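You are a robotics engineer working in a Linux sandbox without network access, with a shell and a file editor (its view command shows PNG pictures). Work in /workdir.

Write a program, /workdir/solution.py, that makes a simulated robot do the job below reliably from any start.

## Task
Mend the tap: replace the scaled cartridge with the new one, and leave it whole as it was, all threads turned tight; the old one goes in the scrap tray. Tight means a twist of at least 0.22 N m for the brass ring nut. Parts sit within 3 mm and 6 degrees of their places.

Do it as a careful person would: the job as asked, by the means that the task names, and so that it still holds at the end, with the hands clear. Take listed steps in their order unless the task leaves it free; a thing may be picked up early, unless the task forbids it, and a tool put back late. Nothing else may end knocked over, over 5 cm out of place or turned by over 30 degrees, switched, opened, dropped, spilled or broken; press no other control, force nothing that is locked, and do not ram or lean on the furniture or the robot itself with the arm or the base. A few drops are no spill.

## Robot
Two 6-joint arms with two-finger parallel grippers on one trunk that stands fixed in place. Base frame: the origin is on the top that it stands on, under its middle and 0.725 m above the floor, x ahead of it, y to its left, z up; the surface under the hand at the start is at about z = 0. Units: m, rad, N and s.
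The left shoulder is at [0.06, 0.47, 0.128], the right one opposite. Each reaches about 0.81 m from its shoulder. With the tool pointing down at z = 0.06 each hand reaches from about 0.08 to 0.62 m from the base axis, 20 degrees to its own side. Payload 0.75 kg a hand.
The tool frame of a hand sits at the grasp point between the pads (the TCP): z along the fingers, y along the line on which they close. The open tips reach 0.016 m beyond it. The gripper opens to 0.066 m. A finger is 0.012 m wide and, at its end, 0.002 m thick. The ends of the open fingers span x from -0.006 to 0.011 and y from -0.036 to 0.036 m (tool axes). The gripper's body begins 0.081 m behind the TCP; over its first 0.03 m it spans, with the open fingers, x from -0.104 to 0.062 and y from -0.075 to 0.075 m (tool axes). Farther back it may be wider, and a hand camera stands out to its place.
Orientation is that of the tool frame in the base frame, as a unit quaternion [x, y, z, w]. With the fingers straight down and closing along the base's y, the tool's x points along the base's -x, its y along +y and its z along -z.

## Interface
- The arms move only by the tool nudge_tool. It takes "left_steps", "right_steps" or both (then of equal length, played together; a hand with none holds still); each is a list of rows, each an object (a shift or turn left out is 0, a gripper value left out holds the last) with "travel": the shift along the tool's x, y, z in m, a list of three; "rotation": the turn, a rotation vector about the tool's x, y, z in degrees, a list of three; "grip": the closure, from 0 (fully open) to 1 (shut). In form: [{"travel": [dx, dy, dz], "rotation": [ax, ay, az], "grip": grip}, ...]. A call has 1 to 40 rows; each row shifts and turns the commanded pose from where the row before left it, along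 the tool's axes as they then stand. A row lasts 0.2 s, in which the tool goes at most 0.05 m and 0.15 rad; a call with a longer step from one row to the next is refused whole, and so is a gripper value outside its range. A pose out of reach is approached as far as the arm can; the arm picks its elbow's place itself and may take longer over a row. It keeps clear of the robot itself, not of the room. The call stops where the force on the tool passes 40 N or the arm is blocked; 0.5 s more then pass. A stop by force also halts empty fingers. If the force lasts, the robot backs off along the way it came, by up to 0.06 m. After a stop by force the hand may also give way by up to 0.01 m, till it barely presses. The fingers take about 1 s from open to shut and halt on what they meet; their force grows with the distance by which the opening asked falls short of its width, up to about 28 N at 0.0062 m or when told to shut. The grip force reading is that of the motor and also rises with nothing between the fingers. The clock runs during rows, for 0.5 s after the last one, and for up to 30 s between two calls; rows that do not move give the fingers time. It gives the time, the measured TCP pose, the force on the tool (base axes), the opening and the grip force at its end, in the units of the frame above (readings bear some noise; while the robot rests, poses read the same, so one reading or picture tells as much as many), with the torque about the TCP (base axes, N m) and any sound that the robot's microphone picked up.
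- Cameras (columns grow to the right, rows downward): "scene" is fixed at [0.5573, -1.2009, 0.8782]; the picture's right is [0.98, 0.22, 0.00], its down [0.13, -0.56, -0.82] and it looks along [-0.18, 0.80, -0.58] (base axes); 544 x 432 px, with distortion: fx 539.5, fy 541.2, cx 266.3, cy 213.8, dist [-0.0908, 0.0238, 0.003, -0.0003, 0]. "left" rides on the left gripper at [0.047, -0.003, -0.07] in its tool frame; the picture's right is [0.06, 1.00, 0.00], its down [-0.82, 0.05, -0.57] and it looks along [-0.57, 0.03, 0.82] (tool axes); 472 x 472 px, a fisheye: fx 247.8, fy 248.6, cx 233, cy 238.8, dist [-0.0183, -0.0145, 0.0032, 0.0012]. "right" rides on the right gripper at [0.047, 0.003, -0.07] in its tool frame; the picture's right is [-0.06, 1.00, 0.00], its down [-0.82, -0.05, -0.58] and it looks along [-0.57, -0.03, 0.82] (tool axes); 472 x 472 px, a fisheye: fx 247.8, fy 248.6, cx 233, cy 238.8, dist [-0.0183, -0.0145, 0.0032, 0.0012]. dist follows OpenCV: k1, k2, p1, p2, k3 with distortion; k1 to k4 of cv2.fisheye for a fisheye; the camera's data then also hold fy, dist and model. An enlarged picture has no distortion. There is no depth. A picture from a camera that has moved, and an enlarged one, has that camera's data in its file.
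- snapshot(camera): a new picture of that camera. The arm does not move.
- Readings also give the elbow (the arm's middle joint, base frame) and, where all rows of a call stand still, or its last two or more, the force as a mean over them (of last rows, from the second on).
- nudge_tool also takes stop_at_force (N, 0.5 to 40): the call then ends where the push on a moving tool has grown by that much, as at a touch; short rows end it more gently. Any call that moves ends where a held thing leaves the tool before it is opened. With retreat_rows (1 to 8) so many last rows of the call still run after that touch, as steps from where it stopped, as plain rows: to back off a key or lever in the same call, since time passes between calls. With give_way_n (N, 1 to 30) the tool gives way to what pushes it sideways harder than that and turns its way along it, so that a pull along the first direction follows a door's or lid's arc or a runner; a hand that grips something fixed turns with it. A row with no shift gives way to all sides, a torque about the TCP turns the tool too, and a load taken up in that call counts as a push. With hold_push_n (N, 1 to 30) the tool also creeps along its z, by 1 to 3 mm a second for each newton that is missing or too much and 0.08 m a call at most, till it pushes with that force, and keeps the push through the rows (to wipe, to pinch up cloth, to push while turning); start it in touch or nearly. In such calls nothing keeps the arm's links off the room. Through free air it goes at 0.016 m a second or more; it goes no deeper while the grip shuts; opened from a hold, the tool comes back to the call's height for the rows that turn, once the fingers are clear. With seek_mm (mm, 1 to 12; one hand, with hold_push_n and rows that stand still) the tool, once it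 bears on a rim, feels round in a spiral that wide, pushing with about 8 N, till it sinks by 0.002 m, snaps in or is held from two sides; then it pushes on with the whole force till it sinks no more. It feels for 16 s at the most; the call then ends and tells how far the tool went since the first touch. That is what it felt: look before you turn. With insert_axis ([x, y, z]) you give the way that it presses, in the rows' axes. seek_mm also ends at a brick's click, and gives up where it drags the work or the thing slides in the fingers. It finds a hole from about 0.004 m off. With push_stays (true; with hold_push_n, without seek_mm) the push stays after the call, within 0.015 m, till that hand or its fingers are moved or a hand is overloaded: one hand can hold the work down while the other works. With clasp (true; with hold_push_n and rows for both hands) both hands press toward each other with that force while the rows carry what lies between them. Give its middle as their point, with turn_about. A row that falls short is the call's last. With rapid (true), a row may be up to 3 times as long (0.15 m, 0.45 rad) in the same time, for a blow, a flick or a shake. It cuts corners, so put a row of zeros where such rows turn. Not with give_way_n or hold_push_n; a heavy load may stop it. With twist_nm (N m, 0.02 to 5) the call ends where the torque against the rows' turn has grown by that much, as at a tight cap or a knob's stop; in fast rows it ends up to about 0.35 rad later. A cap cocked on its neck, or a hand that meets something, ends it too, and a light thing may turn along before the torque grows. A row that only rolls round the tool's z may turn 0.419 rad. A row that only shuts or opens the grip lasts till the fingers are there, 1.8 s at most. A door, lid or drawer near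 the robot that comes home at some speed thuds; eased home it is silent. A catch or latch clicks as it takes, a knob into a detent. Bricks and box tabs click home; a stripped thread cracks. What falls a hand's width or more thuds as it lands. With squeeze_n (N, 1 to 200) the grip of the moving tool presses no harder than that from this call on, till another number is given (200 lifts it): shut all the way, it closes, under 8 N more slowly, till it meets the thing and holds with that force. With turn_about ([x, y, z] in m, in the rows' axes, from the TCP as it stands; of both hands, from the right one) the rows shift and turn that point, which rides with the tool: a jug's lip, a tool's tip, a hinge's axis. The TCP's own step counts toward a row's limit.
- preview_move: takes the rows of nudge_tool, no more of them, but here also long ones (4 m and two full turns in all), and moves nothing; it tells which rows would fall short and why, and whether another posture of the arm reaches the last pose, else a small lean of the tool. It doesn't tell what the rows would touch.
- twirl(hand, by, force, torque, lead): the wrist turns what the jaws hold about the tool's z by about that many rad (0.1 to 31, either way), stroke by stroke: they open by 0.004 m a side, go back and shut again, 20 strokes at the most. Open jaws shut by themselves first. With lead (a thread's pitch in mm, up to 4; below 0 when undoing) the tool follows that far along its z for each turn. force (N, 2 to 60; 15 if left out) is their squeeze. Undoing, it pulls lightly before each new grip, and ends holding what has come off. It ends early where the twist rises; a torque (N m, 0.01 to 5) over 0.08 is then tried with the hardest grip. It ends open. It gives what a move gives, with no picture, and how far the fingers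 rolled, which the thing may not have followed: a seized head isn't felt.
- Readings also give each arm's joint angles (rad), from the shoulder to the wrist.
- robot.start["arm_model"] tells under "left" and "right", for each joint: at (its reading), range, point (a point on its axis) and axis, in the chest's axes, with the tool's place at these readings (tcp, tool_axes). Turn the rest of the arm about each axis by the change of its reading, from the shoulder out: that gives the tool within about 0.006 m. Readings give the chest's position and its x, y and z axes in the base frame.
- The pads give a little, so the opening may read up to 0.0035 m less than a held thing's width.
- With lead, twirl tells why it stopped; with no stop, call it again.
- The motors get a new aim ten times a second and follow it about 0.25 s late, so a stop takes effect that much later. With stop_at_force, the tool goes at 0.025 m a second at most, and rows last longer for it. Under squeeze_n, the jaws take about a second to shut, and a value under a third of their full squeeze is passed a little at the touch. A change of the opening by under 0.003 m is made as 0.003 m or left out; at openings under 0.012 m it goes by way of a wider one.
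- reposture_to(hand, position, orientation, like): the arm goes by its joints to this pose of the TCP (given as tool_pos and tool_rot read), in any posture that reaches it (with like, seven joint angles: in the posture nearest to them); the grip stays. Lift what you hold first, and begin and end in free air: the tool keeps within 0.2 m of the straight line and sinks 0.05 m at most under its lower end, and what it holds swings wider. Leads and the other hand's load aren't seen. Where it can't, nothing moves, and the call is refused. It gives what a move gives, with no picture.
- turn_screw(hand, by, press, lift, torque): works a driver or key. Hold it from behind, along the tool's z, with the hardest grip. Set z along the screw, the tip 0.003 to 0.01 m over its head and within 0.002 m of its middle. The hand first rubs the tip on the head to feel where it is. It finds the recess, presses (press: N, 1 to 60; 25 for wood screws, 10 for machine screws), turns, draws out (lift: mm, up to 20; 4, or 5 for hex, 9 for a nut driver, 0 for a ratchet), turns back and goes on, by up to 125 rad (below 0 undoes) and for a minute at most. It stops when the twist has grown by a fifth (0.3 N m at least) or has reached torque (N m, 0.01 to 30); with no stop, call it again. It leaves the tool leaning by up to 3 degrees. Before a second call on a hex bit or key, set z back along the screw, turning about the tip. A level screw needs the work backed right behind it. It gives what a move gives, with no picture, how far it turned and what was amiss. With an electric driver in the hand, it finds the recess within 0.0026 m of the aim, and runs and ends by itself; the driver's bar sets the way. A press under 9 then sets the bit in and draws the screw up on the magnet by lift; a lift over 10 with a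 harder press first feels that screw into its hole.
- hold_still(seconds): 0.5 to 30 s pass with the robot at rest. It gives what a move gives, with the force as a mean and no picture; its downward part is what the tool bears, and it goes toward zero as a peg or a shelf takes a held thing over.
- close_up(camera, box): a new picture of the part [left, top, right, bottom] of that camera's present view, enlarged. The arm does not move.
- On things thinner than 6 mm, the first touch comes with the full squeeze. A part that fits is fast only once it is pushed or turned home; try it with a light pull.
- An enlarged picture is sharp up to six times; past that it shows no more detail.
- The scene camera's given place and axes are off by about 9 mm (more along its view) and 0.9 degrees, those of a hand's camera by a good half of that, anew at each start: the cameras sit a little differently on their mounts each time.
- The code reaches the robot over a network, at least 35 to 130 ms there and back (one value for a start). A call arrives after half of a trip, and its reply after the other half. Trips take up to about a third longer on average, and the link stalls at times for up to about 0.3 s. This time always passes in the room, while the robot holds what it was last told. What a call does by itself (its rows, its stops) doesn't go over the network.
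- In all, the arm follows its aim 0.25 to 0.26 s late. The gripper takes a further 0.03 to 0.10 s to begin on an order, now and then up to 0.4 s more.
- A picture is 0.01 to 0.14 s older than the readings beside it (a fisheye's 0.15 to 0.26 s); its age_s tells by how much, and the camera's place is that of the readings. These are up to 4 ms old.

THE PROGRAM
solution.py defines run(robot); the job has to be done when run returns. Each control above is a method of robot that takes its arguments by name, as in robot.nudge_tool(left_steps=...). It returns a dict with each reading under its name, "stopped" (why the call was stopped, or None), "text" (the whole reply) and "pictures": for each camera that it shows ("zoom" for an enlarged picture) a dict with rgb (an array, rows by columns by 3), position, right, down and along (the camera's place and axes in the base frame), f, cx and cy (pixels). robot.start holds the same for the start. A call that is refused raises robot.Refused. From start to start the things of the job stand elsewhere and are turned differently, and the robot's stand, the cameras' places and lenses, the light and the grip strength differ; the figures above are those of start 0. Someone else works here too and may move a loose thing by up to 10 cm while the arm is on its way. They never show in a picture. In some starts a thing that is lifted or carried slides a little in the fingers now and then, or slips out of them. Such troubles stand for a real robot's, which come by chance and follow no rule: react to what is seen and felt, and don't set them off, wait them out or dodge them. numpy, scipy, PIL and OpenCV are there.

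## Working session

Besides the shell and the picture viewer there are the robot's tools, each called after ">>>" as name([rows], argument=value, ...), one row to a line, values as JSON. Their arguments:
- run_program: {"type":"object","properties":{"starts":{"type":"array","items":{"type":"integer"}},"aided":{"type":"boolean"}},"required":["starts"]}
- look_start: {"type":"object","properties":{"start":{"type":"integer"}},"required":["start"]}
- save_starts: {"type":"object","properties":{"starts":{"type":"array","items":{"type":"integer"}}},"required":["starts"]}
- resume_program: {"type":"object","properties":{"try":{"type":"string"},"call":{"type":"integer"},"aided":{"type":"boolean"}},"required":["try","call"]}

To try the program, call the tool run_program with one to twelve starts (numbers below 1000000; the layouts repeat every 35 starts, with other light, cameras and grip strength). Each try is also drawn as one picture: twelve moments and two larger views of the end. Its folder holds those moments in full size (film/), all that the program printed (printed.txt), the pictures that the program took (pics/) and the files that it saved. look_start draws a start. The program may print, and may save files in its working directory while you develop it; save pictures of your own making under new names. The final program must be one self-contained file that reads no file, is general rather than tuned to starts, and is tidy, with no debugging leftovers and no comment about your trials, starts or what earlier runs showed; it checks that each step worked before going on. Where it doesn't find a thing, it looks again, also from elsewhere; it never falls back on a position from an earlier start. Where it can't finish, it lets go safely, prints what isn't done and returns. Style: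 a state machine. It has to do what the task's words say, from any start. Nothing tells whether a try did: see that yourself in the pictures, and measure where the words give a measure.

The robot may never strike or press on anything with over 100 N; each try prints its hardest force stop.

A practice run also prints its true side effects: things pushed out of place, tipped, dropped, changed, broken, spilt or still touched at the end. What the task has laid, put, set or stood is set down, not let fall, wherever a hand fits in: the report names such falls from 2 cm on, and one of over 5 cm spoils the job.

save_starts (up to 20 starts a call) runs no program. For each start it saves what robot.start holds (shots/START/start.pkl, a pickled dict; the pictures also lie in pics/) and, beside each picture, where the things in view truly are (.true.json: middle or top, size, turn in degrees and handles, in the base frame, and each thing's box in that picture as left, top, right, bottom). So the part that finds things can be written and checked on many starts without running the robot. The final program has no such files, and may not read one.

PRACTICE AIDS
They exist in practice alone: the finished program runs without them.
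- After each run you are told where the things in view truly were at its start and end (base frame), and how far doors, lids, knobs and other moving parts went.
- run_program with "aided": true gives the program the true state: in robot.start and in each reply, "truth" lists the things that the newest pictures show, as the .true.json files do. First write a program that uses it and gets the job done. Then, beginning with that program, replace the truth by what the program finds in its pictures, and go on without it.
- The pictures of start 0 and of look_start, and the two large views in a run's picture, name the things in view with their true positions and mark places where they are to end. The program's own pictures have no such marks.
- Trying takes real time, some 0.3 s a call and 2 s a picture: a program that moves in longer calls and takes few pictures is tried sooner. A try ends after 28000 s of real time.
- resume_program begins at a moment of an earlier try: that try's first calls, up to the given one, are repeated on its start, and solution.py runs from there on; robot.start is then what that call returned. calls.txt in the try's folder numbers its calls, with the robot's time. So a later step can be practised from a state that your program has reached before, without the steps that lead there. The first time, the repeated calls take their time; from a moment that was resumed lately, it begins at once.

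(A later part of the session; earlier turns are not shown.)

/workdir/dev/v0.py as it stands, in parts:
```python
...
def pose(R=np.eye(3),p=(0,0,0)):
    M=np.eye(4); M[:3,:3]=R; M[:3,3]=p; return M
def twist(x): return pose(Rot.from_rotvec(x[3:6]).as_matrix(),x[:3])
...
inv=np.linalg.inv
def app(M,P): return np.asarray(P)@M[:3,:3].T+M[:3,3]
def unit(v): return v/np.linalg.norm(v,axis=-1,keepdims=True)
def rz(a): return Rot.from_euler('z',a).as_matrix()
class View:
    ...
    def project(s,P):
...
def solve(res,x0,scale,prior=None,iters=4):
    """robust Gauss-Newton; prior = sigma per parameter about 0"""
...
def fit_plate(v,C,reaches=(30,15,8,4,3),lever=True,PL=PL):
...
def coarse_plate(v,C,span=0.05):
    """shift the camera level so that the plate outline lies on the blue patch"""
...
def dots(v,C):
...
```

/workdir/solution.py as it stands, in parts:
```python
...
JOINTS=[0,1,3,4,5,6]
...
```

View /workdir/pics/a.png

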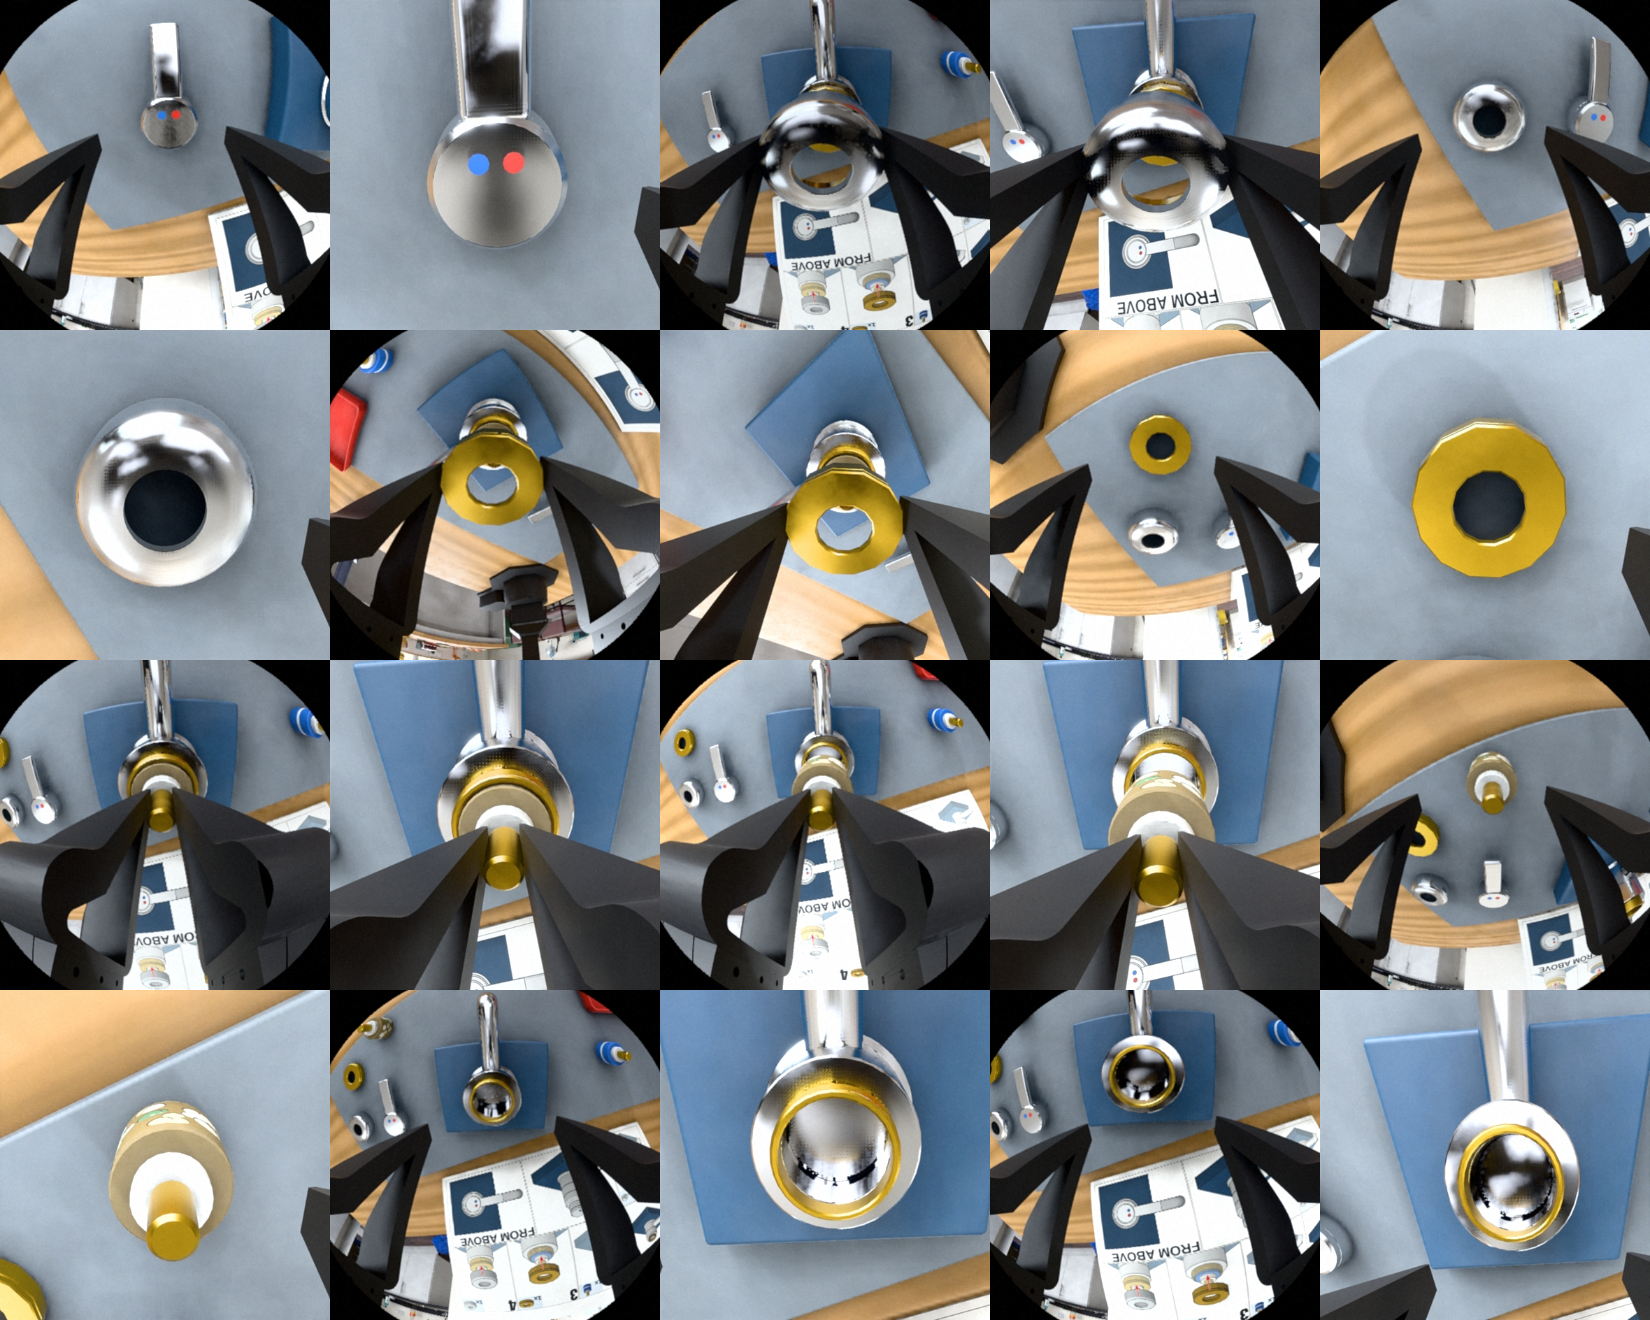

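```bash
mkdir -p /workdir/src; cd /workdir/src; cat > p2_arm.py <<'E'


# ---------------------------------------------------------------- arm

class Chain:
    """Kinematics of one arm, as its motors tell them."""

    def __init__(self, model, chest):
        self.zero = np.array(model["at"])[JOINTS]
        self.points = np.array(model["point"])[JOINTS] + chest
        self.axes = unit(np.array(model["axis"])[JOINTS])
        self.home = pose(tidy(np.transpose(model["tool_axes"])), model["tcp"] + chest)

    def forward(self, q):
        """The tool's pose at these joint angles, and its Jacobian."""
        link, axes, points = np.eye(4), [], []
        turns = Rotation.from_rotvec(self.axes * (q - self.zero)[:, None]).as_matrix()
        for turn, point, axis in zip(turns, self.points, self.axes):
            axes.append(link[:3, :3] @ axis)
            points.append(apply(link, point))
            link = link @ pose(turn, point - turn @ point)
        tool = link @ self.home
        return tool, np.c_[np.cross(axes, tool[:3, 3] - points), axes].T

    def inverse(self, goal, q):
        """The joint angles, near q, that put the tool at the goal."""
        for _ in range(40):
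            tool, jacobian = self.forward(q)
            error = np.r_[goal[:3, 3] - tool[:3, 3], rotvec(goal[:3, :3] @ tool[:3, :3].T)]
            if np.abs(error).max() < 1e-6:
                return q
            step = np.linalg.solve(jacobian.T @ jacobian + 1e-8 * np.eye(6), jacobian.T @ error)
            q = q + step * min(1.0, 0.4 / np.abs(step).max())
        raise Trouble("a pose is out of reach")


class Arm:
    """One arm with its camera. Its poses are those of the corrected model, in the work frame."""

    def __init__(self, robot, side):
        start = robot.start
        self.robot, self.side = robot, side
        self.chain = Chain(start["arm_model"][side], np.round(start["chest position"], 3))
        self.lens = View(start["pictures"][side])
        self.base = np.eye(4)                                # the robot's base in the work frame
        self.offsets = np.zeros(6)                           # true joint angles less those read
        self.mount = inv(self.chain.home) @ self.lens.pose   # the camera in the tool frame
        self.play = np.zeros(6)                              # how far friction holds each joint back
        self.lead = np.zeros(6)                              # what the command now adds against it
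        self.read(start)
        self.aim = self.q                                    # where the command should bring the joints

    def read(self, reply):
        q = np.array(reply[self.side + "_joint angles"])[JOINTS]
        tool, jacobian = self.chain.forward(q)
        finer, lin = reply[self.side + "_tool_pos"] - tool[:3, 3], jacobian[:3]
        self.q = q + lin.T @ np.linalg.solve(lin @ lin.T + 0.01 * np.eye(3), finer)
        self.force = np.array(reply.get(self.side + "_mean force", reply[self.side + "_ft_force"]))
        self.twist = reply[self.side + "_ft_torque"][2]
        self.gap = reply[self.side + "_finger_gap"]
        self.stopped = reply["stopped"]

    def tool(self, q=None):
        return self.base @ self.chain.forward((self.q if q is None else q) + self.offsets)[0]

    def camera(self):
        return self.tool() @ self.mount

    def shoulder(self):
        return apply(self.base, self.chain.points[1])

    def bearing(self, place):
        """The tool's yaw over this place with the wrist in the middle of its roll."""
        return heading(place[:2] - self.shoulder()[:2])

    def joints(self, goal):
        goal = inv(self.base) @ goal
        waist = heading(goal[:2, 3] - self.chain.points[0, :2])
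        seed = np.array([waist, 0.3, 1.4, 0.0, 1.4, wrap(waist - heading(-goal[:2, 0]))])
        return self.chain.inverse(goal, seed) - self.offsets

    def nudge(self, rows, **options):
        self.read(self.robot.nudge_tool(**{self.side + "_steps": rows}, **options))
        if self.stopped:
            self.aim, self.lead = self.q, np.zeros(6)

    def follow(self, path, **options):
        """Lead the joints through these angles, making up for their friction at each reversal."""
        rows, before = [], self.chain.forward(self.aim + self.lead)[0]
        for q in path:
            moving = np.abs(q - self.aim) > TICK
            self.lead = np.where(moving, np.sign(q - self.aim) * self.play, self.lead)
            self.aim = q
            after = self.chain.forward(q + self.lead)[0]
            step, before = inv(before) @ after, after
            rows.append({"travel": step[:3, 3].tolist(), "rotation": np.degrees(rotvec(step[:3, :3])).tolist()})
        rows += [{}, {}]
        for first in range(0, len(rows), 40):
            self.nudge(rows[first:first + 40], **options)
            if self.stopped:
                return

    def move(self, goal, step=0.025, **options):
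        """Take the tool in a straight line from where it is to the goal."""
        self.aim, last, here = self.q, self.joints(goal), self.tool()
        way = goal[:3, 3] - here[:3, 3]
        turn = np.abs(last - self.q)[[0, 5]].sum() + np.linalg.norm(goal[:3, 2] - here[:3, 2])
        count = int(max(np.linalg.norm(way) / step, turn / 0.1)) + 1
        path = []
        for share in np.arange(1, count + 1) / count:
            q = self.q + share * (last - self.q)
            between = pose(self.tool(q)[:3, :3], here[:3, 3] + share * way)
            path.append(self.chain.inverse(inv(self.base) @ between, q + self.offsets) - self.offsets)
        self.follow(path, **options)

    def measure_play(self):
        """Come to the same angles from either side and see how far short the joints stay."""
        middle, ends = self.aim, []
        for side in (1, -1):
            self.follow([middle + side * k for k in (0.025, 0.05, 0.03, 0.02, 0.01, 0.0)])
            ends.append(self.q)
        self.play = 0.85 * np.clip((ends[0] - ends[1]) / 2, 0.0, 0.02)

    def grip(self, closure):
        self.nudge([{"grip": float(closure)}])
E
cd ../dev; cat > x1.py <<'E'
import pickle
np.set_printoptions(precision=2,suppress=True,linewidth=200)
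LOG=[]
def log(*a): LOG.append(' '.join(str(x) for x in a)); open('log.txt','w').write('\n'.join(LOG)+'\n')
Rotation=Rot; apply=app; JOINTS=[0,1,3,4,5,6]; TICK=np.array([1,1,1.5,2,2,4])/1000
def tidy(R): return Rot.from_matrix(R).as_matrix()
def rotvec(R): return Rot.from_matrix(R).as_rotvec()
def heading(v): return np.arctan2(v[1],v[0])
def wrap(a): return (a+np.pi)%(2*np.pi)-np.pi
def down(yaw): return rz(yaw)@np.diag([-1.,1,-1])
class Trouble(Exception): pass
View.pose=property(lambda s:s.given)
def T(r,name):
    for t in r['truth']:
        if t['name']==name and 'centre' in t: return t
DOTS=np.array([[-.008,-.005,.145],[-.008,.005,.145]])
PTS=np.array([[x,y,0.04] for x in(-.06,.06) for y in(-.07,.07)]+[[0,0,0.145]])
class Spy:
    def __init__(s,robot): s.r=robot; s.start=robot.start; s.Refused=robot.Refused; s.n=0; s.last=s.mv=robot.start
    def __getattr__(s,name):
        def f(**kw):
            s.n+=1; r=s.last=getattr(s.r,name)(**kw)
            if 'right_tool_pos' in r: s.mv=r
            if r['stopped']: log(s.n,'STOP',r['stopped'][:160])
            if r.get('heard'): log(s.n,'HEARD',r['heard'])
            return r
        return f
class Ex:
    def __init__(s,robot):
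        s.robot=robot=Spy(robot); l=Arm(robot,'left')
        if l.tool()[1,3]<.35: l.move(pose(down(0),[.28,.45,.3]))
        s.a=a=Arm(robot,'right'); s.sc=robot.start['pictures']['scene']; s.data=[]; s.st=robot.start; s.rec=[]
        d=T(robot.start,'chrome dome'); s.W=W=pose(rz(np.radians(d['yaw']+90)),[*d['centre'][:2],0]); a.base=inv(W); X0=a.mount
        s.az=a.bearing(np.zeros(2)); s.x=np.zeros(16); V=[]
        def setx(x): a.base=inv(W@pose(rz(x[2]),[x[0],x[1],x[3]])); a.offsets=x[4:10]; a.mount=twist(x[10:16])@X0
        for dy,p,tl in [(0,[0,0,.24],[0,0]),(0,[-.04,.07,.22],[-.25,0]),(0,[-.04,-.07,.22],[.25,0]),(0,[.06,0,.22],[0,.3]),(0,[-.07,0,.22],[0,-.2]),(-70,[0,0,.19],[0,0]),(-140,[0,0,.19],[0,0]),(140,[0,0,.19],[0,0]),(70,[0,0,.19],[0,0]),(0,[0,0,.19],[0,0])]:
            a.move(pose(rz(s.az)@Rot.from_rotvec([*tl,0]).as_matrix()@down(np.radians(dy)),rz(s.az)@p))
            if not V: a.measure_play(); log('play',a.play*1000/.85)
            v=View(s.zoom_on(app(inv(a.camera()),PTS),14)); q=a.chain.inverse(v.given@inv(X0),a.q)
            C,f=fit_plate(v,coarse_plate(v,a.camera()),(25,15,8,4,3)); V.append([v,q,f,None])
        for it in range(3):
            G=[w for w in V if w[2]['n']>0.75*w[2]['tot'] or it>0 and w[2]['n']>40]
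            def res(x):
                o=[]; setx(x)
                for v,q,f,u in G:
                    M=inv(a.tool(q)@a.mount); o.append(((v.project(app(M,f['P']))-f['uv'])*f['nn']).sum(1))
                    if u is not None and np.isfinite(u).all(): o+=[(v.project(app(M,DOTS))-u).ravel()]*4
                return np.concatenate(o)
            for sc in((50,15,5,2) if it==0 else (2,1)): s.x,r,H=solve(res,s.x,sc,np.array([.02,.02,.03,.005]+[.02,.01,.01,.05,.05,.03]+[.005]*3+[.005]*3),2)
            setx(s.x)
            for w in V:
                C,w[2]=fit_plate(w[0],a.tool(w[1])@a.mount,(8,3)); w[3]=dots(w[0],C)
        log('calib',len(G),np.median(abs(r)),s.x[:4]*1000,np.degrees(s.x[4:10]),s.x[10:13]*1000,np.degrees(s.x[13:]))
    def zoom_on(s,Pc,m=6):
        uv=s.a.lens.project(Pc); lo=np.clip(uv.min(0)-m,15,440); hi=np.clip(uv.max(0)+m,lo+20,460); return s.robot.close_up(camera='right',box=[int(b) for b in(*lo,*hi)])['pictures']['zoom']
    def szoom(s,p,h=0.05):
        c=s.sc; d=np.array(p)-c['position']; z=d@c['along']
        u=np.array([c['cx']+c['f']*(d@c['right'])/z, c['cy']+c['f']*(d@c['down'])/z]); h=h*c['f']/z
        s.robot.close_up(camera='scene',box=[int(b) for b in(max(0,u[0]-h*1.25),max(0,u[1]-h),min(543,u[0]+h*1.25),min(431,u[1]+h))])
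    def go(s,p,R=None,**kw):
        s.R=s.R if R is None else R; s.p=np.array(p,float); s.a.move(pose(s.R,s.p),**kw)
    def descend(s,p,R,hs=(.04,.03,.022,.015,.009,.004,0),v=False):
        for h in hs:
            s.go(np.add(p,[0,0,h]),R,step=.025 if h==hs[0] else .005)
            if v: s.show('  desc')
    def show(s,t):
        a=s.a; M=a.tool()
        log(s.robot.n,t,'p',(M[:3,3]*1000).round(1),'tilt',np.degrees(M[:2,2]).round(1),'yaw',np.degrees(np.arctan2(-M[1,0],-M[0,0])).round(1),'f',a.force.round(),'tz',a.twist,'gap',a.gap)
    def where(s,n,show=None):
        s.robot.snapshot(camera='right'); t=T(s.robot.last,n)
        if t is None: s.robot.snapshot(camera='scene'); t=T(s.robot.last,n)
        if t is None: log('   no',n); return None,None
        p=app(inv(s.W),t['centre']); y=t['yaw']-T(s.st,'chrome dome')['yaw']
        if show: log('      ',show,n,(p*1000).round(1),y,t['size'],t.get('tilt',''))
        return p,np.radians(y)
    def look(s,tag,c=(0,0,.11),scene=True):
        a=s.a; c=np.array(c)
        s.data.append((tag,s.robot.snapshot(camera='right')['pictures']['right'],a.camera(),a.tool(),a.gap,s.robot.last['truth']))
        P=c+np.array([[x,y,z] for x in(-.03,.03) for y in(-.035,.035) for z in(-.02,.02)])
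        s.data.append((tag,s.zoom_on(app(inv(a.camera()),P)),a.camera(),a.tool(),a.gap,s.robot.last['truth']))
        if scene: s.szoom(app(s.W,c+[0,0,.01]))
    def save(s): pickle.dump((s.st,s.W,s.x,s.data,s.rec),open('data.pkl','wb'))
    def creep(s,z,tag,step=.003,fmax=8,n=25):
        a=s.a
        for i in range(n):
            now=a.tool()[2,3]
            if abs(z-now)<.0007 or a.force[2]*np.sign(now-z)>fmax or a.stopped: break
            q0,l0=a.q,a.lead; m0=s.robot.mv
            s.go([*s.p[:2],now+np.clip(z-now,-step,step)],step=.002); m=s.robot.mv
            s.rec.append((a.aim+a.lead-l0-a.q,a.chain.forward(a.q)[1],np.r_[m['right_mean force'],m['right_ft_torque']]-np.r_[m0.get('right_mean force',m0['right_ft_force']),m0['right_ft_torque']]) if 'right_mean force' in m else None)
            if tag: s.show(tag)
    def park(s,xy,dz,R=None):
        s.go([*s.p[:2],.21]); s.go([*xy,.21],down(0) if R is None else R); s.descend([*xy,.012+dz+.003],s.R,(.02,.008,0)); s.creep(.012+dz-.003,None,.002,6); s.show('set'); s.a.grip(0); s.go([*xy,.1]); s.look('parked',(*xy,.025),False); s.go([*xy,.2]); s.go([0,0,.2],down(0))
E
cat > /tmp/run.py <<'E'
def run(robot):
    e=Ex(robot); a=e.a
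    try:
        e.descend([0,0,.141],down(0),v=True); a.grip(1); e.show('grip lever'); z=a.tool()[2,3]; e.creep(.155,'pull',fmax=32); e.park([.06,-.13],z-.121)
        e.descend([0,0,.115],down(0)); a.grip(1); e.show('grip dome'); z=a.tool()[2,3]; e.creep(.125,'pull',fmax=32); e.park([.09,-.21],z-.097)
        y=round((e.az-2.5)/(np.pi/6)-.5)*np.pi/6+np.pi/12; z=.118
        e.descend([0,0,z],down(y))
        for stroke in range(4):
            a.grip(1); e.show('grip nut'); a.nudge([dict(rotation=[0,0,-15],travel=[0,0,-.0002])]*20); e.show('turn'); z+=.00125
            if stroke<3: a.grip(0); e.show('open'); e.go([0,0,z],down(y)); e.show('back'); e.go([0,0,z]); e.show('back')
        e.go([0,0,.15],down(y+5.236),step=.004); e.park([0,-.21],.019)
        e.descend([0.002,0,.135],down(0)); a.grip(1); e.show('grip old'); e.creep(.175,None,fmax=32); e.show('out'); e.go([0,0,.22])
        p,_=e.where('scrap tray'); e.park(p[:2]-[0,.02],.065)
        p,_=e.where('new cartridge'); e.go([*p[:2],.2]); e.go([p[0],p[1],.12]); e.look('new',p); e.descend([p[0]+.002,p[1],.073],down(0)); a.grip(1); e.show('grip new'); e.look('new',p)
        e.go([*p[:2],.22]); e.go([.002,0,.22]); e.descend([.002,0,.176],down(0)); e.look('new over',(0,0,.13)); e.show('over'); e.where('new cartridge','over')
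        e.creep(.12,'push',.004,20); e.where('new cartridge','in'); e.creep(.2,'relax',.003,-5); a.grip(0); e.go([0,0,.2]); e.look('new in'); e.where('new cartridge','in')
        e.go([0,-.21,.2]); p,yw=e.where('brass ring nut','parked'); e.descend([*p[:2],.031],down(0)); a.grip(1); e.show('grip nut'); e.look('nut',p)
        e.go([*p[:2],.2]); y+=5.236; e.go([0,0,.2],down(y)); e.descend([0,0,.162],down(y)); e.look('nut over',(0,0,.14)); e.where('brass ring nut','over')
        e.creep(.135,None,.005); e.creep(.11,'push',.003,8); e.look('nut on'); e.where('brass ring nut','on')
        for stroke in range(6):
            for i in range(10):
                a.nudge([dict(rotation=[0,0,5],travel=[0,0,.0015*5/360])]*6)
                if a.twist>.17 or i==9: e.show('turn')
                if a.twist>.45: break
            e.where('brass ring nut','turned')
            if a.twist>.45: break
            a.grip(0); e.show('open'); a.nudge([dict(rotation=[0,0,-20])]*15); a.grip(1); e.show('regrip')
        a.grip(0); e.go([0,0,.2],a.tool()[:3,:3]); e.go([0,0,.2],down(0)); e.look('nut tight'); e.where('brass ring nut','tight')
        for name,xy,dz,zf in(('chrome dome',[.09,-.21],.018,.097),('tap lever',[.06,-.13],.02,.121)):
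            e.go([*xy,.2]); e.where(name,'parked'); e.descend([*xy,.012+dz],down(0)); a.grip(1); e.show('grip '+name); e.go([*xy,.2]); e.go([0,0,.2]); e.descend([0,0,.163],down(0)); e.look(name+' over',(0,0,.14)); e.where(name,'over')
            e.creep(.10,'push',.004,28); e.where(name,'in'); e.creep(.2,'relax',.004,-6); a.grip(0); e.go([0,0,.2]); e.look(name+' in'); e.where(name,'in')
    finally: e.save()
E
cat v0.py x1.py ../src/p2_arm.py /tmp/run.py > ../solution.py; cp /tmp/run.py run13.py
```

```text
(no output)
```

>>> run_program(starts=[9], aided=true)

```text
start 9: the program crashed; ended at 279 s after 140 calls; force stops 0; side effects: mixtap worn is still touched; picture: runs/013_start9/film.png
truly, at the start (base frame, m): mixer tap body middle [0.253, -0.25, 0.06], turned -103.0 degrees; new cartridge middle [0.297, -0.114, 0.044], turned -52.0 degrees; chrome dome middle [0.284, -0.257, 0.109], turned -103.0 degrees; tap lever middle [0.258, -0.251, 0.133], turned -103.0 degrees; scrap tray top [0.261, 0.066, 0.016], turned -88.0 degrees; plumbing board middle [0.32, -0.182, 0.006], turned -88.0 degrees; tap leaflet middle [0.595, -0.15, 0.133], turned -90.0 degrees
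truly, at the end (base frame, m): mixer tap body middle [0.253, -0.25, 0.06], turned -103.0 degrees; new cartridge middle [0.297, -0.114, 0.044], turned -52.0 degrees; brass ring nut middle [0.236, -0.461, 0.019], turned 152.0 degrees; chrome dome middle [0.324, -0.482, 0.024], turned -103.0 degrees; tap lever middle [0.287, -0.391, 0.024], turned -102.0 degrees; scaled cartridge middle [0.284, -0.256, 0.181], turned -103.0 degrees; scrap tray top [0.261, 0.066, 0.016], turned -88.0 degrees; plumbing board middle [0.32, -0.182, 0.006], turned -88.0 degrees; tap leaflet middle [0.595, -0.15, 0.133], turned -90.0 degrees; scrap tray middle [0.261, 0.066, 0.025], turned -88.0 degrees
Traceback (most recent call last):
  File "solution.py", line 371, in run
    p,_=e.where('scrap tray'); e.park(p[:2]-[0,.02],.065)
                               ~~~~~~^^^^^^^^^^^^^^^^^^^^
  File "solution.py", line 233, in park
    s.go([*s.p[:2],.21]); s.go([*xy,.21],down(0) if R is None else R); s.descend([*xy,.012+dz+.003],s.R,(.02,.008,0)); s.creep(.012+dz-.003,None,.002,6); s.show('set'); s.a.grip(0); s.go([*xy,.1]); s.look('parked',(*xy,.025),False); s.go([*xy,.2]); s.go([0,0,.2],down(0))
                          ~~~~^^^^^^^^^^^^^^^^^^^^^^^^^^^^^^^^^^^^^^^
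  File "solution.py", line 201, in go
    s.R=s.R if R is None else R; s.p=np.array(p,float); s.a.move(pose(s.R,s.p),**kw)
                                                        ~~~~~~~~^^^^^^^^^^^^^^^^^^^^
  File "solution.py", line 338, in move
    self.aim, last, here = self.q, self.joints(goal), self.tool()
                                   ~~~~~~~~~~~^^^^^^
  File "solution.py", line 313, in joints
    return self.chain.inverse(goal, seed) - self.offsets
           ~~~~~~~~~~~~~~~~~~^^^^^^^^^^^^
  File "solution.py", line 267, in inverse
    raise Trouble("a pose is out of reach")
<run_path>.Trouble: a pose is out of reach
```

```bash
cd /workdir; cat runs/013*/log.txt | sed 's/\. / /g; s/  */ /g; s/\.\]/]/g' | cut -c1-130
```

```text
play [6.95 9.31 7.35 2.47 2.01 4.5 ]
calib 10 0.2508628536605957 [ 6.9 -1.86 -4.98 1.25] [ 0.25 0.2 -0.36 -2.62 -0.87 -0.33] [ 2.75 -1.11 2.24] [-0.07 0.27 -0.01]
24 desc p [ -4.5 -0.8 179.8] tilt [-0.3 0 ] yaw 0.7 f [2 3 2] tz 0.11 gap 0.066
25 desc p [ 0.1 0 173.1] tilt [0.3 0.2] yaw -0.0 f [-0 1 3] tz 0.09 gap 0.066
26 desc p [ 1 0.1 162.7] tilt [ 0.1 -0 ] yaw -0.1 f [0 1 3] tz 0.05 gap 0.066
27 desc p [ 0.1 -0.8 156.6] tilt [0.1 0 ] yaw -0.1 f [1 1 3] tz 0.07 gap 0.066
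28 desc p [ -0.2 1.1 149.6] tilt [-0.1 0.3] yaw -0.2 f [0 1 3] tz 0.02 gap 0.066
29 desc p [ -1.3 -0.8 145.1] tilt [-0.3 -0 ] yaw -0.2 f [-0 2 3] tz -0.09 gap 0.066
30 desc p [ 0.6 -0.7 141.2] tilt [ 0 -0.2] yaw 0.0 f [0 1 3] tz -0.04 gap 0.066
31 grip lever p [ 0.7 -0.3 140.9] tilt [ 0 -0] yaw 0.1 f [1 3 4] tz -0.12 gap 0.0413
32 pull p [ 0.7 -0.3 141 ] tilt [ 0 -0] yaw 0.1 f [ 0 1 -17] tz -0.07 gap 0.0413
33 pull p [ 0.2 -1 141.9] tilt [-0.2 -0.3] yaw 0.1 f [ -1 0 -20] tz -0.01 gap 0.0413
34 pull p [ 0.1 -1 141.9] tilt [-0.2 -0.3] yaw 0.1 f [ 2 2 -21] tz 0.0 gap 0.0413
35 HEARD pop
35 pull p [ 0.7 -0.3 151.9] tilt [0.3 0.3] yaw -0.0 f [ 1 0 -5] tz 0.05 gap 0.0413
36 pull p [ 0.7 -0.5 154.5] tilt [0.2 0.2] yaw -0.1 f [ 0 -1 -5] tz 0.03 gap 0.0413
43 set p [ 60.1 -130 32 ] tilt [ 0.1 -0.1] yaw -0.0 f [-1 0 7] tz 0.06 gap 0.0413
57 grip dome p [ 0.5 -0.3 114.4] tilt [ 0 -0.1] yaw 0.3 f [2 0 4] tz -0.05 gap 0.055
58 pull p [ 0.4 -0.4 114.4] tilt [-0 -0.1] yaw 0.3 f [ 5 3 -7] tz 0.0 gap 0.055
59 pull p [ 0.4 -0.4 114.5] tilt [ 0 -0.1] yaw 0.2 f [ 5 2 -17] tz 0.1 gap 0.055
60 HEARD pop
60 pull p [ -1.4 -0.4 123.4] tilt [0.1 0.5] yaw -0.2 f [ 1 -1 -5] tz 0.07 gap 0.055
61 pull p [ -1.2 0.3 124.5] tilt [-0.2 -0.2] yaw -0.1 f [-5 -5 -2] tz -0.14 gap 0.055
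68 set p [ 89.6 -210.9 28.5] tilt [0.1 0.1] yaw 0.2 f [ 2 -1 9] tz -0.05 gap 0.055
82 grip nut p [ 0.4 0.6 116.8] tilt [ 0.1 -0.1] yaw -75.1 f [ 2 -1 2] tz 0.17 gap 0.0473
83 turn p [ 1.4 0.3 117.9] tilt [ 0.2 -0.2] yaw -135.6 f [ 1 1 -4] tz -0.04 gap 0.0473
84 open p [ -1.5 -1.7 117.9] tilt [-0.6 -0.8] yaw -135.1 f [-1 -1 -1] tz -0.03 gap 0.066
86 back p [ -1 -0.2 116.7] tilt [-0.1 -0.1] yaw -74.7 f [5 4 0] tz 0.08 gap 0.066
87 back p [ -0.2 -0.6 123.9] tilt [0.3 0.5] yaw -75.1 f [-1 -0 -4] tz 0.11 gap 0.066
88 grip nut p [ 0.6 -0.6 124.1] tilt [0.3 0.5] yaw -75.2 f [ 0 1 -1] tz 0.12 gap 0.0473
89 turn p [ 0.6 -0.5 125.9] tilt [0.3 0.9] yaw -136.3 f [ 2 2 -4] tz -0.08 gap 0.0473
90 open p [ 1 -1.9 128.6] tilt [0.6 0.6] yaw -135.8 f [-1 1 -5] tz -0.06 gap 0.066
92 back p [ 3.1 2 124.8] tilt [0.8 1.2] yaw -74.9 f [1 1 2] tz 0.1 gap 0.066
93 back p [ -2.2 -2.1 113.2] tilt [-0.7 -1.2] yaw -74.7 f [2 0 3] tz 0.13 gap 0.066
94 grip nut p [ 1.7 -4.9 113.3] tilt [-0.2 -1.5] yaw -75.2 f [ 3 -2 4] tz 0.12 gap 0.047
95 turn p [ -2.7 -3.1 114.4] tilt [-0.8 -2.2] yaw -134.9 f [4 2 3] tz -0.12 gap 0.047
96 open p [ -3.6 -2.2 114.3] tilt [-1.1 -1.9] yaw -134.6 f [2 2 1] tz -0.06 gap 0.066
98 back p [ -1.8 -0.3 115.9] tilt [-0.6 -0.5] yaw -74.6 f [ 2 3 -2] tz 0.11 gap 0.066
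99 back p [ 2.8 -1.5 127 ] tilt [0.7 1 ] yaw -75.6 f [-0 0 -4] tz 0.04 gap 0.066
100 grip nut p [ 0.6 -1.5 127.5] tilt [0.1 0.9] yaw -75.7 f [-2 1 -1] tz -0.02 gap 0.0473
101 turn p [ -0.3 -1 129.9] tilt [0.1 0.6] yaw -136.2 f [-3 1 -3] tz -0.14 gap 0.0473
108 set p [ 0.1 -210.4 36.9] tilt [-0.2 0 ] yaw -0.2 f [-5 1 19] tz -0.02 gap 0.0473
122 grip old p [ 0.2 0.2 134.4] tilt [ 0.1 -0.2] yaw 0.2 f [ 2 -0 3] tz 0.15 gap 0.0107
137 out p [ 1.3 0.8 174.3] tilt [-0.1 -0.3] yaw 0.1 f [-4 -5 -4] tz 0.04 gap 0.0107
```

```bash
cd /workdir; cat > /tmp/v.py <<'E'
import pickle,numpy as np
np.set_printoptions(precision=2,suppress=True,linewidth=200)
st,W,x,data,rec=pickle.load(open('runs/013_start9/data.pkl','rb'))
rec=[r for r in rec if r]
L=np.array([r[0] for r in rec]); T=np.array([-r[1].T@r[2] for r in rec])
for j in range(6):
    k=(L[:,j]@T[:,j])/(L[:,j]@L[:,j]); print(j,k,np.std(T[:,j]-k*L[:,j]),np.std(L[:,j])*1000)
print(np.c_[L*1000,T][:12])
E
python /tmp/v.py
```

```text
0 44.14022086484517 0.13551421604927585 4.600328091592159
1 158.48371085755974 1.2657700498061144 9.600373808066049
2 211.96298529003366 1.2764906401850689 6.839618512846803
3 42.18373943208639 0.15053174620984633 2.063180646343098
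4 63.5570350149887 0.6276814179951714 6.0546278916872565
5 10.46587346637124 0.08698065108920412 3.5103181075541414
[[  1.83 -19.28 -18.86   0.73  13.1    2.93   0.04  -5.86  -5.81   0.24   0.25   0.07]
 [  1.98  -3.85  -3.19   0.83   0.82   2.93   0.06  -1.02  -1.36   0.08  -0.21   0.06]
 [  1.68  -4.3   -5.51   0.65   3.47   2.94   0.15  -0.46   0.45   0.1    0.52   0.01]
 [  1.98  10.47  13.01   0.85 -16.7    0.94   0.04   4.85   4.03   0.02  -0.7    0.03]
 [  2.22   2.03  -3.68   0.95   5.56   0.96   0.08  -0.05  -0.45   0.    -0.14  -0.01]
 [ -1.    -0.03  -0.49   2.21   1.68  -3.04  -0.09  -0.     0.09  -0.08   0.05  -0.03]
 [ -1.     3.84   2.48   2.19  -6.21  -3.04   0.04   0.89  -0.15   0.11  -0.71   0.02]
 [  0.93 -20.8  -17.76   1.45  11.67   4.87   0.22  -3.46  -1.65   0.22   1.06   0.05]
 [  0.52  -4.72  -5.17   2.2    8.13   2.87   0.03  -2.62  -2.43   0.07   0.24   0.11]
 [ -1.41  15.67   3.49  -2.76 -11.32  -4.13  -0.23   3.48   1.38  -0.17  -1.4   -0.04]
 [ -2.48  13.62   0.68  -2.18  -3.14  -4.11  -0.26   0.81  -1.14  -0.25  -1.24  -0.21]
 [ -6.76  -2.39  -0.42  -0.6   -0.15  -6.35  -0.35   0.01  -0.02  -0.23  -0.03  -0.02]]
```

```bash
cd /workdir
cd src; python - <<'E'
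s=open('p2_arm.py').read()
s=s.replace('''        self.play = np.zeros(6)                              # how far friction holds each joint back
        self.lead = np.zeros(6)                              # what the command now adds against it
        self.read(start)
        self.aim = self.q                                    # where the command should bring the joints
''','''        self.read(start)
''')
s=s[:s.index('    def nudge(')]+'''    def nudge(self, rows, **options):
        for first in range(0, len(rows), 40):
            self.read(self.robot.nudge_tool(**{self.side + "_steps": rows[first:first + 40]}, **options))
            if self.stopped:
                return

    def follow(self, path, **options):
        """Shift the command as the joints would go from where they are through these angles."""
        rows, before = [], self.chain.forward(self.q)[0]
        for q in path:
            after = self.chain.forward(q)[0]
            step, before = inv(before) @ after, after
            rows.append({"travel": step[:3, 3].tolist(), "rotation": np.degrees(rotvec(step[:3, :3])).tolist()})
        self.nudge(rows + [{}, {}], **options)

    def move(self, goal, step=0.025, **options):
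        """Take the tool in a straight line to the goal. It comes to rest some millimetres off."""
        last, here = self.joints(goal), self.tool()
        way = goal[:3, 3] - here[:3, 3]
        turn = np.abs(last - self.q)[[0, 5]].sum() + np.linalg.norm(goal[:3, 2] - here[:3, 2])
        count = int(max(np.linalg.norm(way) / step, turn / 0.13)) + 1
        path = []
        for share in np.arange(1, count + 1) / count:
            q = self.q + share * (last - self.q)
            between = pose(self.tool(q)[:3, :3], here[:3, 3] + share * way)
            path.append(self.chain.inverse(inv(self.base) @ between, q + self.offsets) - self.offsets)
        self.follow(path, **options)

    def creep(self, goal, step, limit, tip=(0, 0, 0), within=np.inf):
        """Go up or down to the goal in short steps, steering the tip (tool frame) onto the goal's vertical.

        Tells whether it got there before the force against it passed the limit."""
        stuck = np.zeros(6, bool)
        sense = np.sign(goal[2, 3] - self.tool()[2, 3])
        for _ in range(int(abs(goal[2, 3] - self.tool()[2, 3]) / step) + 25):
            here = self.tool()
            left = max(sense * (goal[2, 3] - here[2, 3]), 0.0)
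            miss = (apply(goal, tip) - apply(here, tip))[:2]
            if -sense * self.force[2] > limit:
                return False
            if left < 0.0007 and np.linalg.norm(miss) < within:
                return True
            level = raised(goal, here[2, 3] - goal[2, 3])
            on_line = self.joints(level)
            error = on_line - self.q
            swing = [(apply(self.tool(self.q + 1e-4 * e), tip) - apply(here, tip))[:2] / 1e-4 for e in np.eye(6)[3:5]]
            error[3:5] = np.linalg.solve(np.transpose(swing), miss)
            change = np.clip(np.where(stuck, 1.0, 0.5) * error, -0.006, 0.006)
            change += self.joints(raised(level, sense * min(left, step))) - on_line
            before = self.q
            self.follow([before + change / 2, before + change])
            stuck = np.abs(self.q - before) < 0.0005
            if self.stopped:
                return False
        return left < 0.002

    def grip(self, closure):
        self.nudge([{"grip": float(closure)}])
'''
open('p2_arm.py','w').write(s)
s=open('../dev/x1.py').read()
s=s.replace("            if not V: a.measure_play(); log('play',a.play*1000/.85)\n","")
s=s.replace("class Trouble","def raised(M,dz): return pose(p=[0,0,dz])@M\nclass Trouble")
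s=s[:s.index('    def descend(')]+'''    def descend(s,p,R,v=False,tip=(0,0,0),h=.04):
        s.go(np.add(p,[0,0,h]),R); s.creep(p[2],v and '  desc',.008,9,tip=tip,within=.0005)
'''+s[s.index('    def show('):s.index('    def creep(')]+'''    def creep(s,z,tag,step=.003,fmax=8,**kw):
        a=s.a; f=a.follow
        def g(*x,**k): f(*x,**k); s.show(tag)
        if tag: a.follow=g
        s.p[2]=z; r=a.creep(pose(s.R,s.p),step,fmax,**kw); a.follow=f; return r
    def park(s,xy,dz,R=None):
        s.go([*s.p[:2],.21]); s.go([*xy,.21 if xy[1]<0 else .17],down(0) if R is None else R); s.descend([*xy,.012+dz+.003],s.R,h=.03); s.creep(.012+dz-.003,None,.002,6); s.show('set'); s.a.grip(0); s.go([*xy,.12]); s.look('parked',(*xy,.025),False); s.go([*xy,.2 if xy[1]<0 else .17]); s.go([0,0,.2],down(0))
'''
open('../dev/x1.py','w').write(s)
s=open('../dev/run13.py').read()
s=s.replace("e.park(p[:2]-[0,.02],.065)","e.park(p[:2]-[0,.03],.065,rz(a.bearing(p))@Rot.from_rotvec([0,-.2,0]).as_matrix()@down(0))")
s=s.replace("e.go([0,0,z],down(y)); e.show('back'); e.go([0,0,z]); e.show('back')","a.nudge([dict(rotation=[0,0,20])]*15); e.show('back')").replace("travel=[0,0,-.0002]","travel=[0,0,-.0002 if stroke==0 else -.00006]")
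s=s.replace("e.descend([.002,0,.176],down(0))","e.descend([.002,0,.176],down(0),tip=(0,0,.06),v=True)")
open('../dev/run13.py','w').write(s)
E
cd ../dev; cat v0.py x1.py ../src/p2_arm.py run13.py > ../solution.py; cat > ../tools/lg <<'E'
#!/bin/bash
cat /workdir/runs/$1*/log.txt | sed 's/\. / /g; s/  */ /g; s/\.\]/]/g; s/\[ /[/g' | cut -c1-${2:-140}
E
chmod +x ../tools/lg
```

```text
(no output)
```

>>> run_program(starts=[9], aided=true)

```text
start 9: the program ran to its end; ended at 713 s after 483 calls; force stops 0; side effects: none; picture: runs/014_start9/film.png
truly, at the start (base frame, m): mixer tap body middle [0.253, -0.25, 0.06], turned -103.0 degrees; new cartridge middle [0.297, -0.114, 0.044], turned -52.0 degrees; chrome dome middle [0.284, -0.257, 0.109], turned -103.0 degrees; tap lever middle [0.258, -0.251, 0.133], turned -103.0 degrees; scrap tray top [0.261, 0.066, 0.016], turned -88.0 degrees; plumbing board middle [0.32, -0.182, 0.006], turned -88.0 degrees; tap leaflet middle [0.595, -0.15, 0.133], turned -90.0 degrees
truly, at the end (base frame, m): mixer tap body middle [0.254, -0.25, 0.06], turned -103.0 degrees; new cartridge middle [0.285, -0.257, 0.105], turned -47.0 degrees; brass ring nut middle [0.284, -0.258, 0.106], turned 5.0 degrees; chrome dome middle [0.284, -0.258, 0.11], turned -100.0 degrees; tap lever middle [0.27, -0.254, 0.159], turned -102.0 degrees; scaled cartridge middle [0.257, 0.049, 0.048], turned -19.0 degrees; scrap tray top [0.261, 0.066, 0.016], turned -88.0 degrees; plumbing board middle [0.32, -0.182, 0.006], turned -88.0 degrees; tap leaflet middle [0.595, -0.15, 0.133], turned -90.0 degrees; scrap tray middle [0.261, 0.066, 0.025], turned -88.0 degrees
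```

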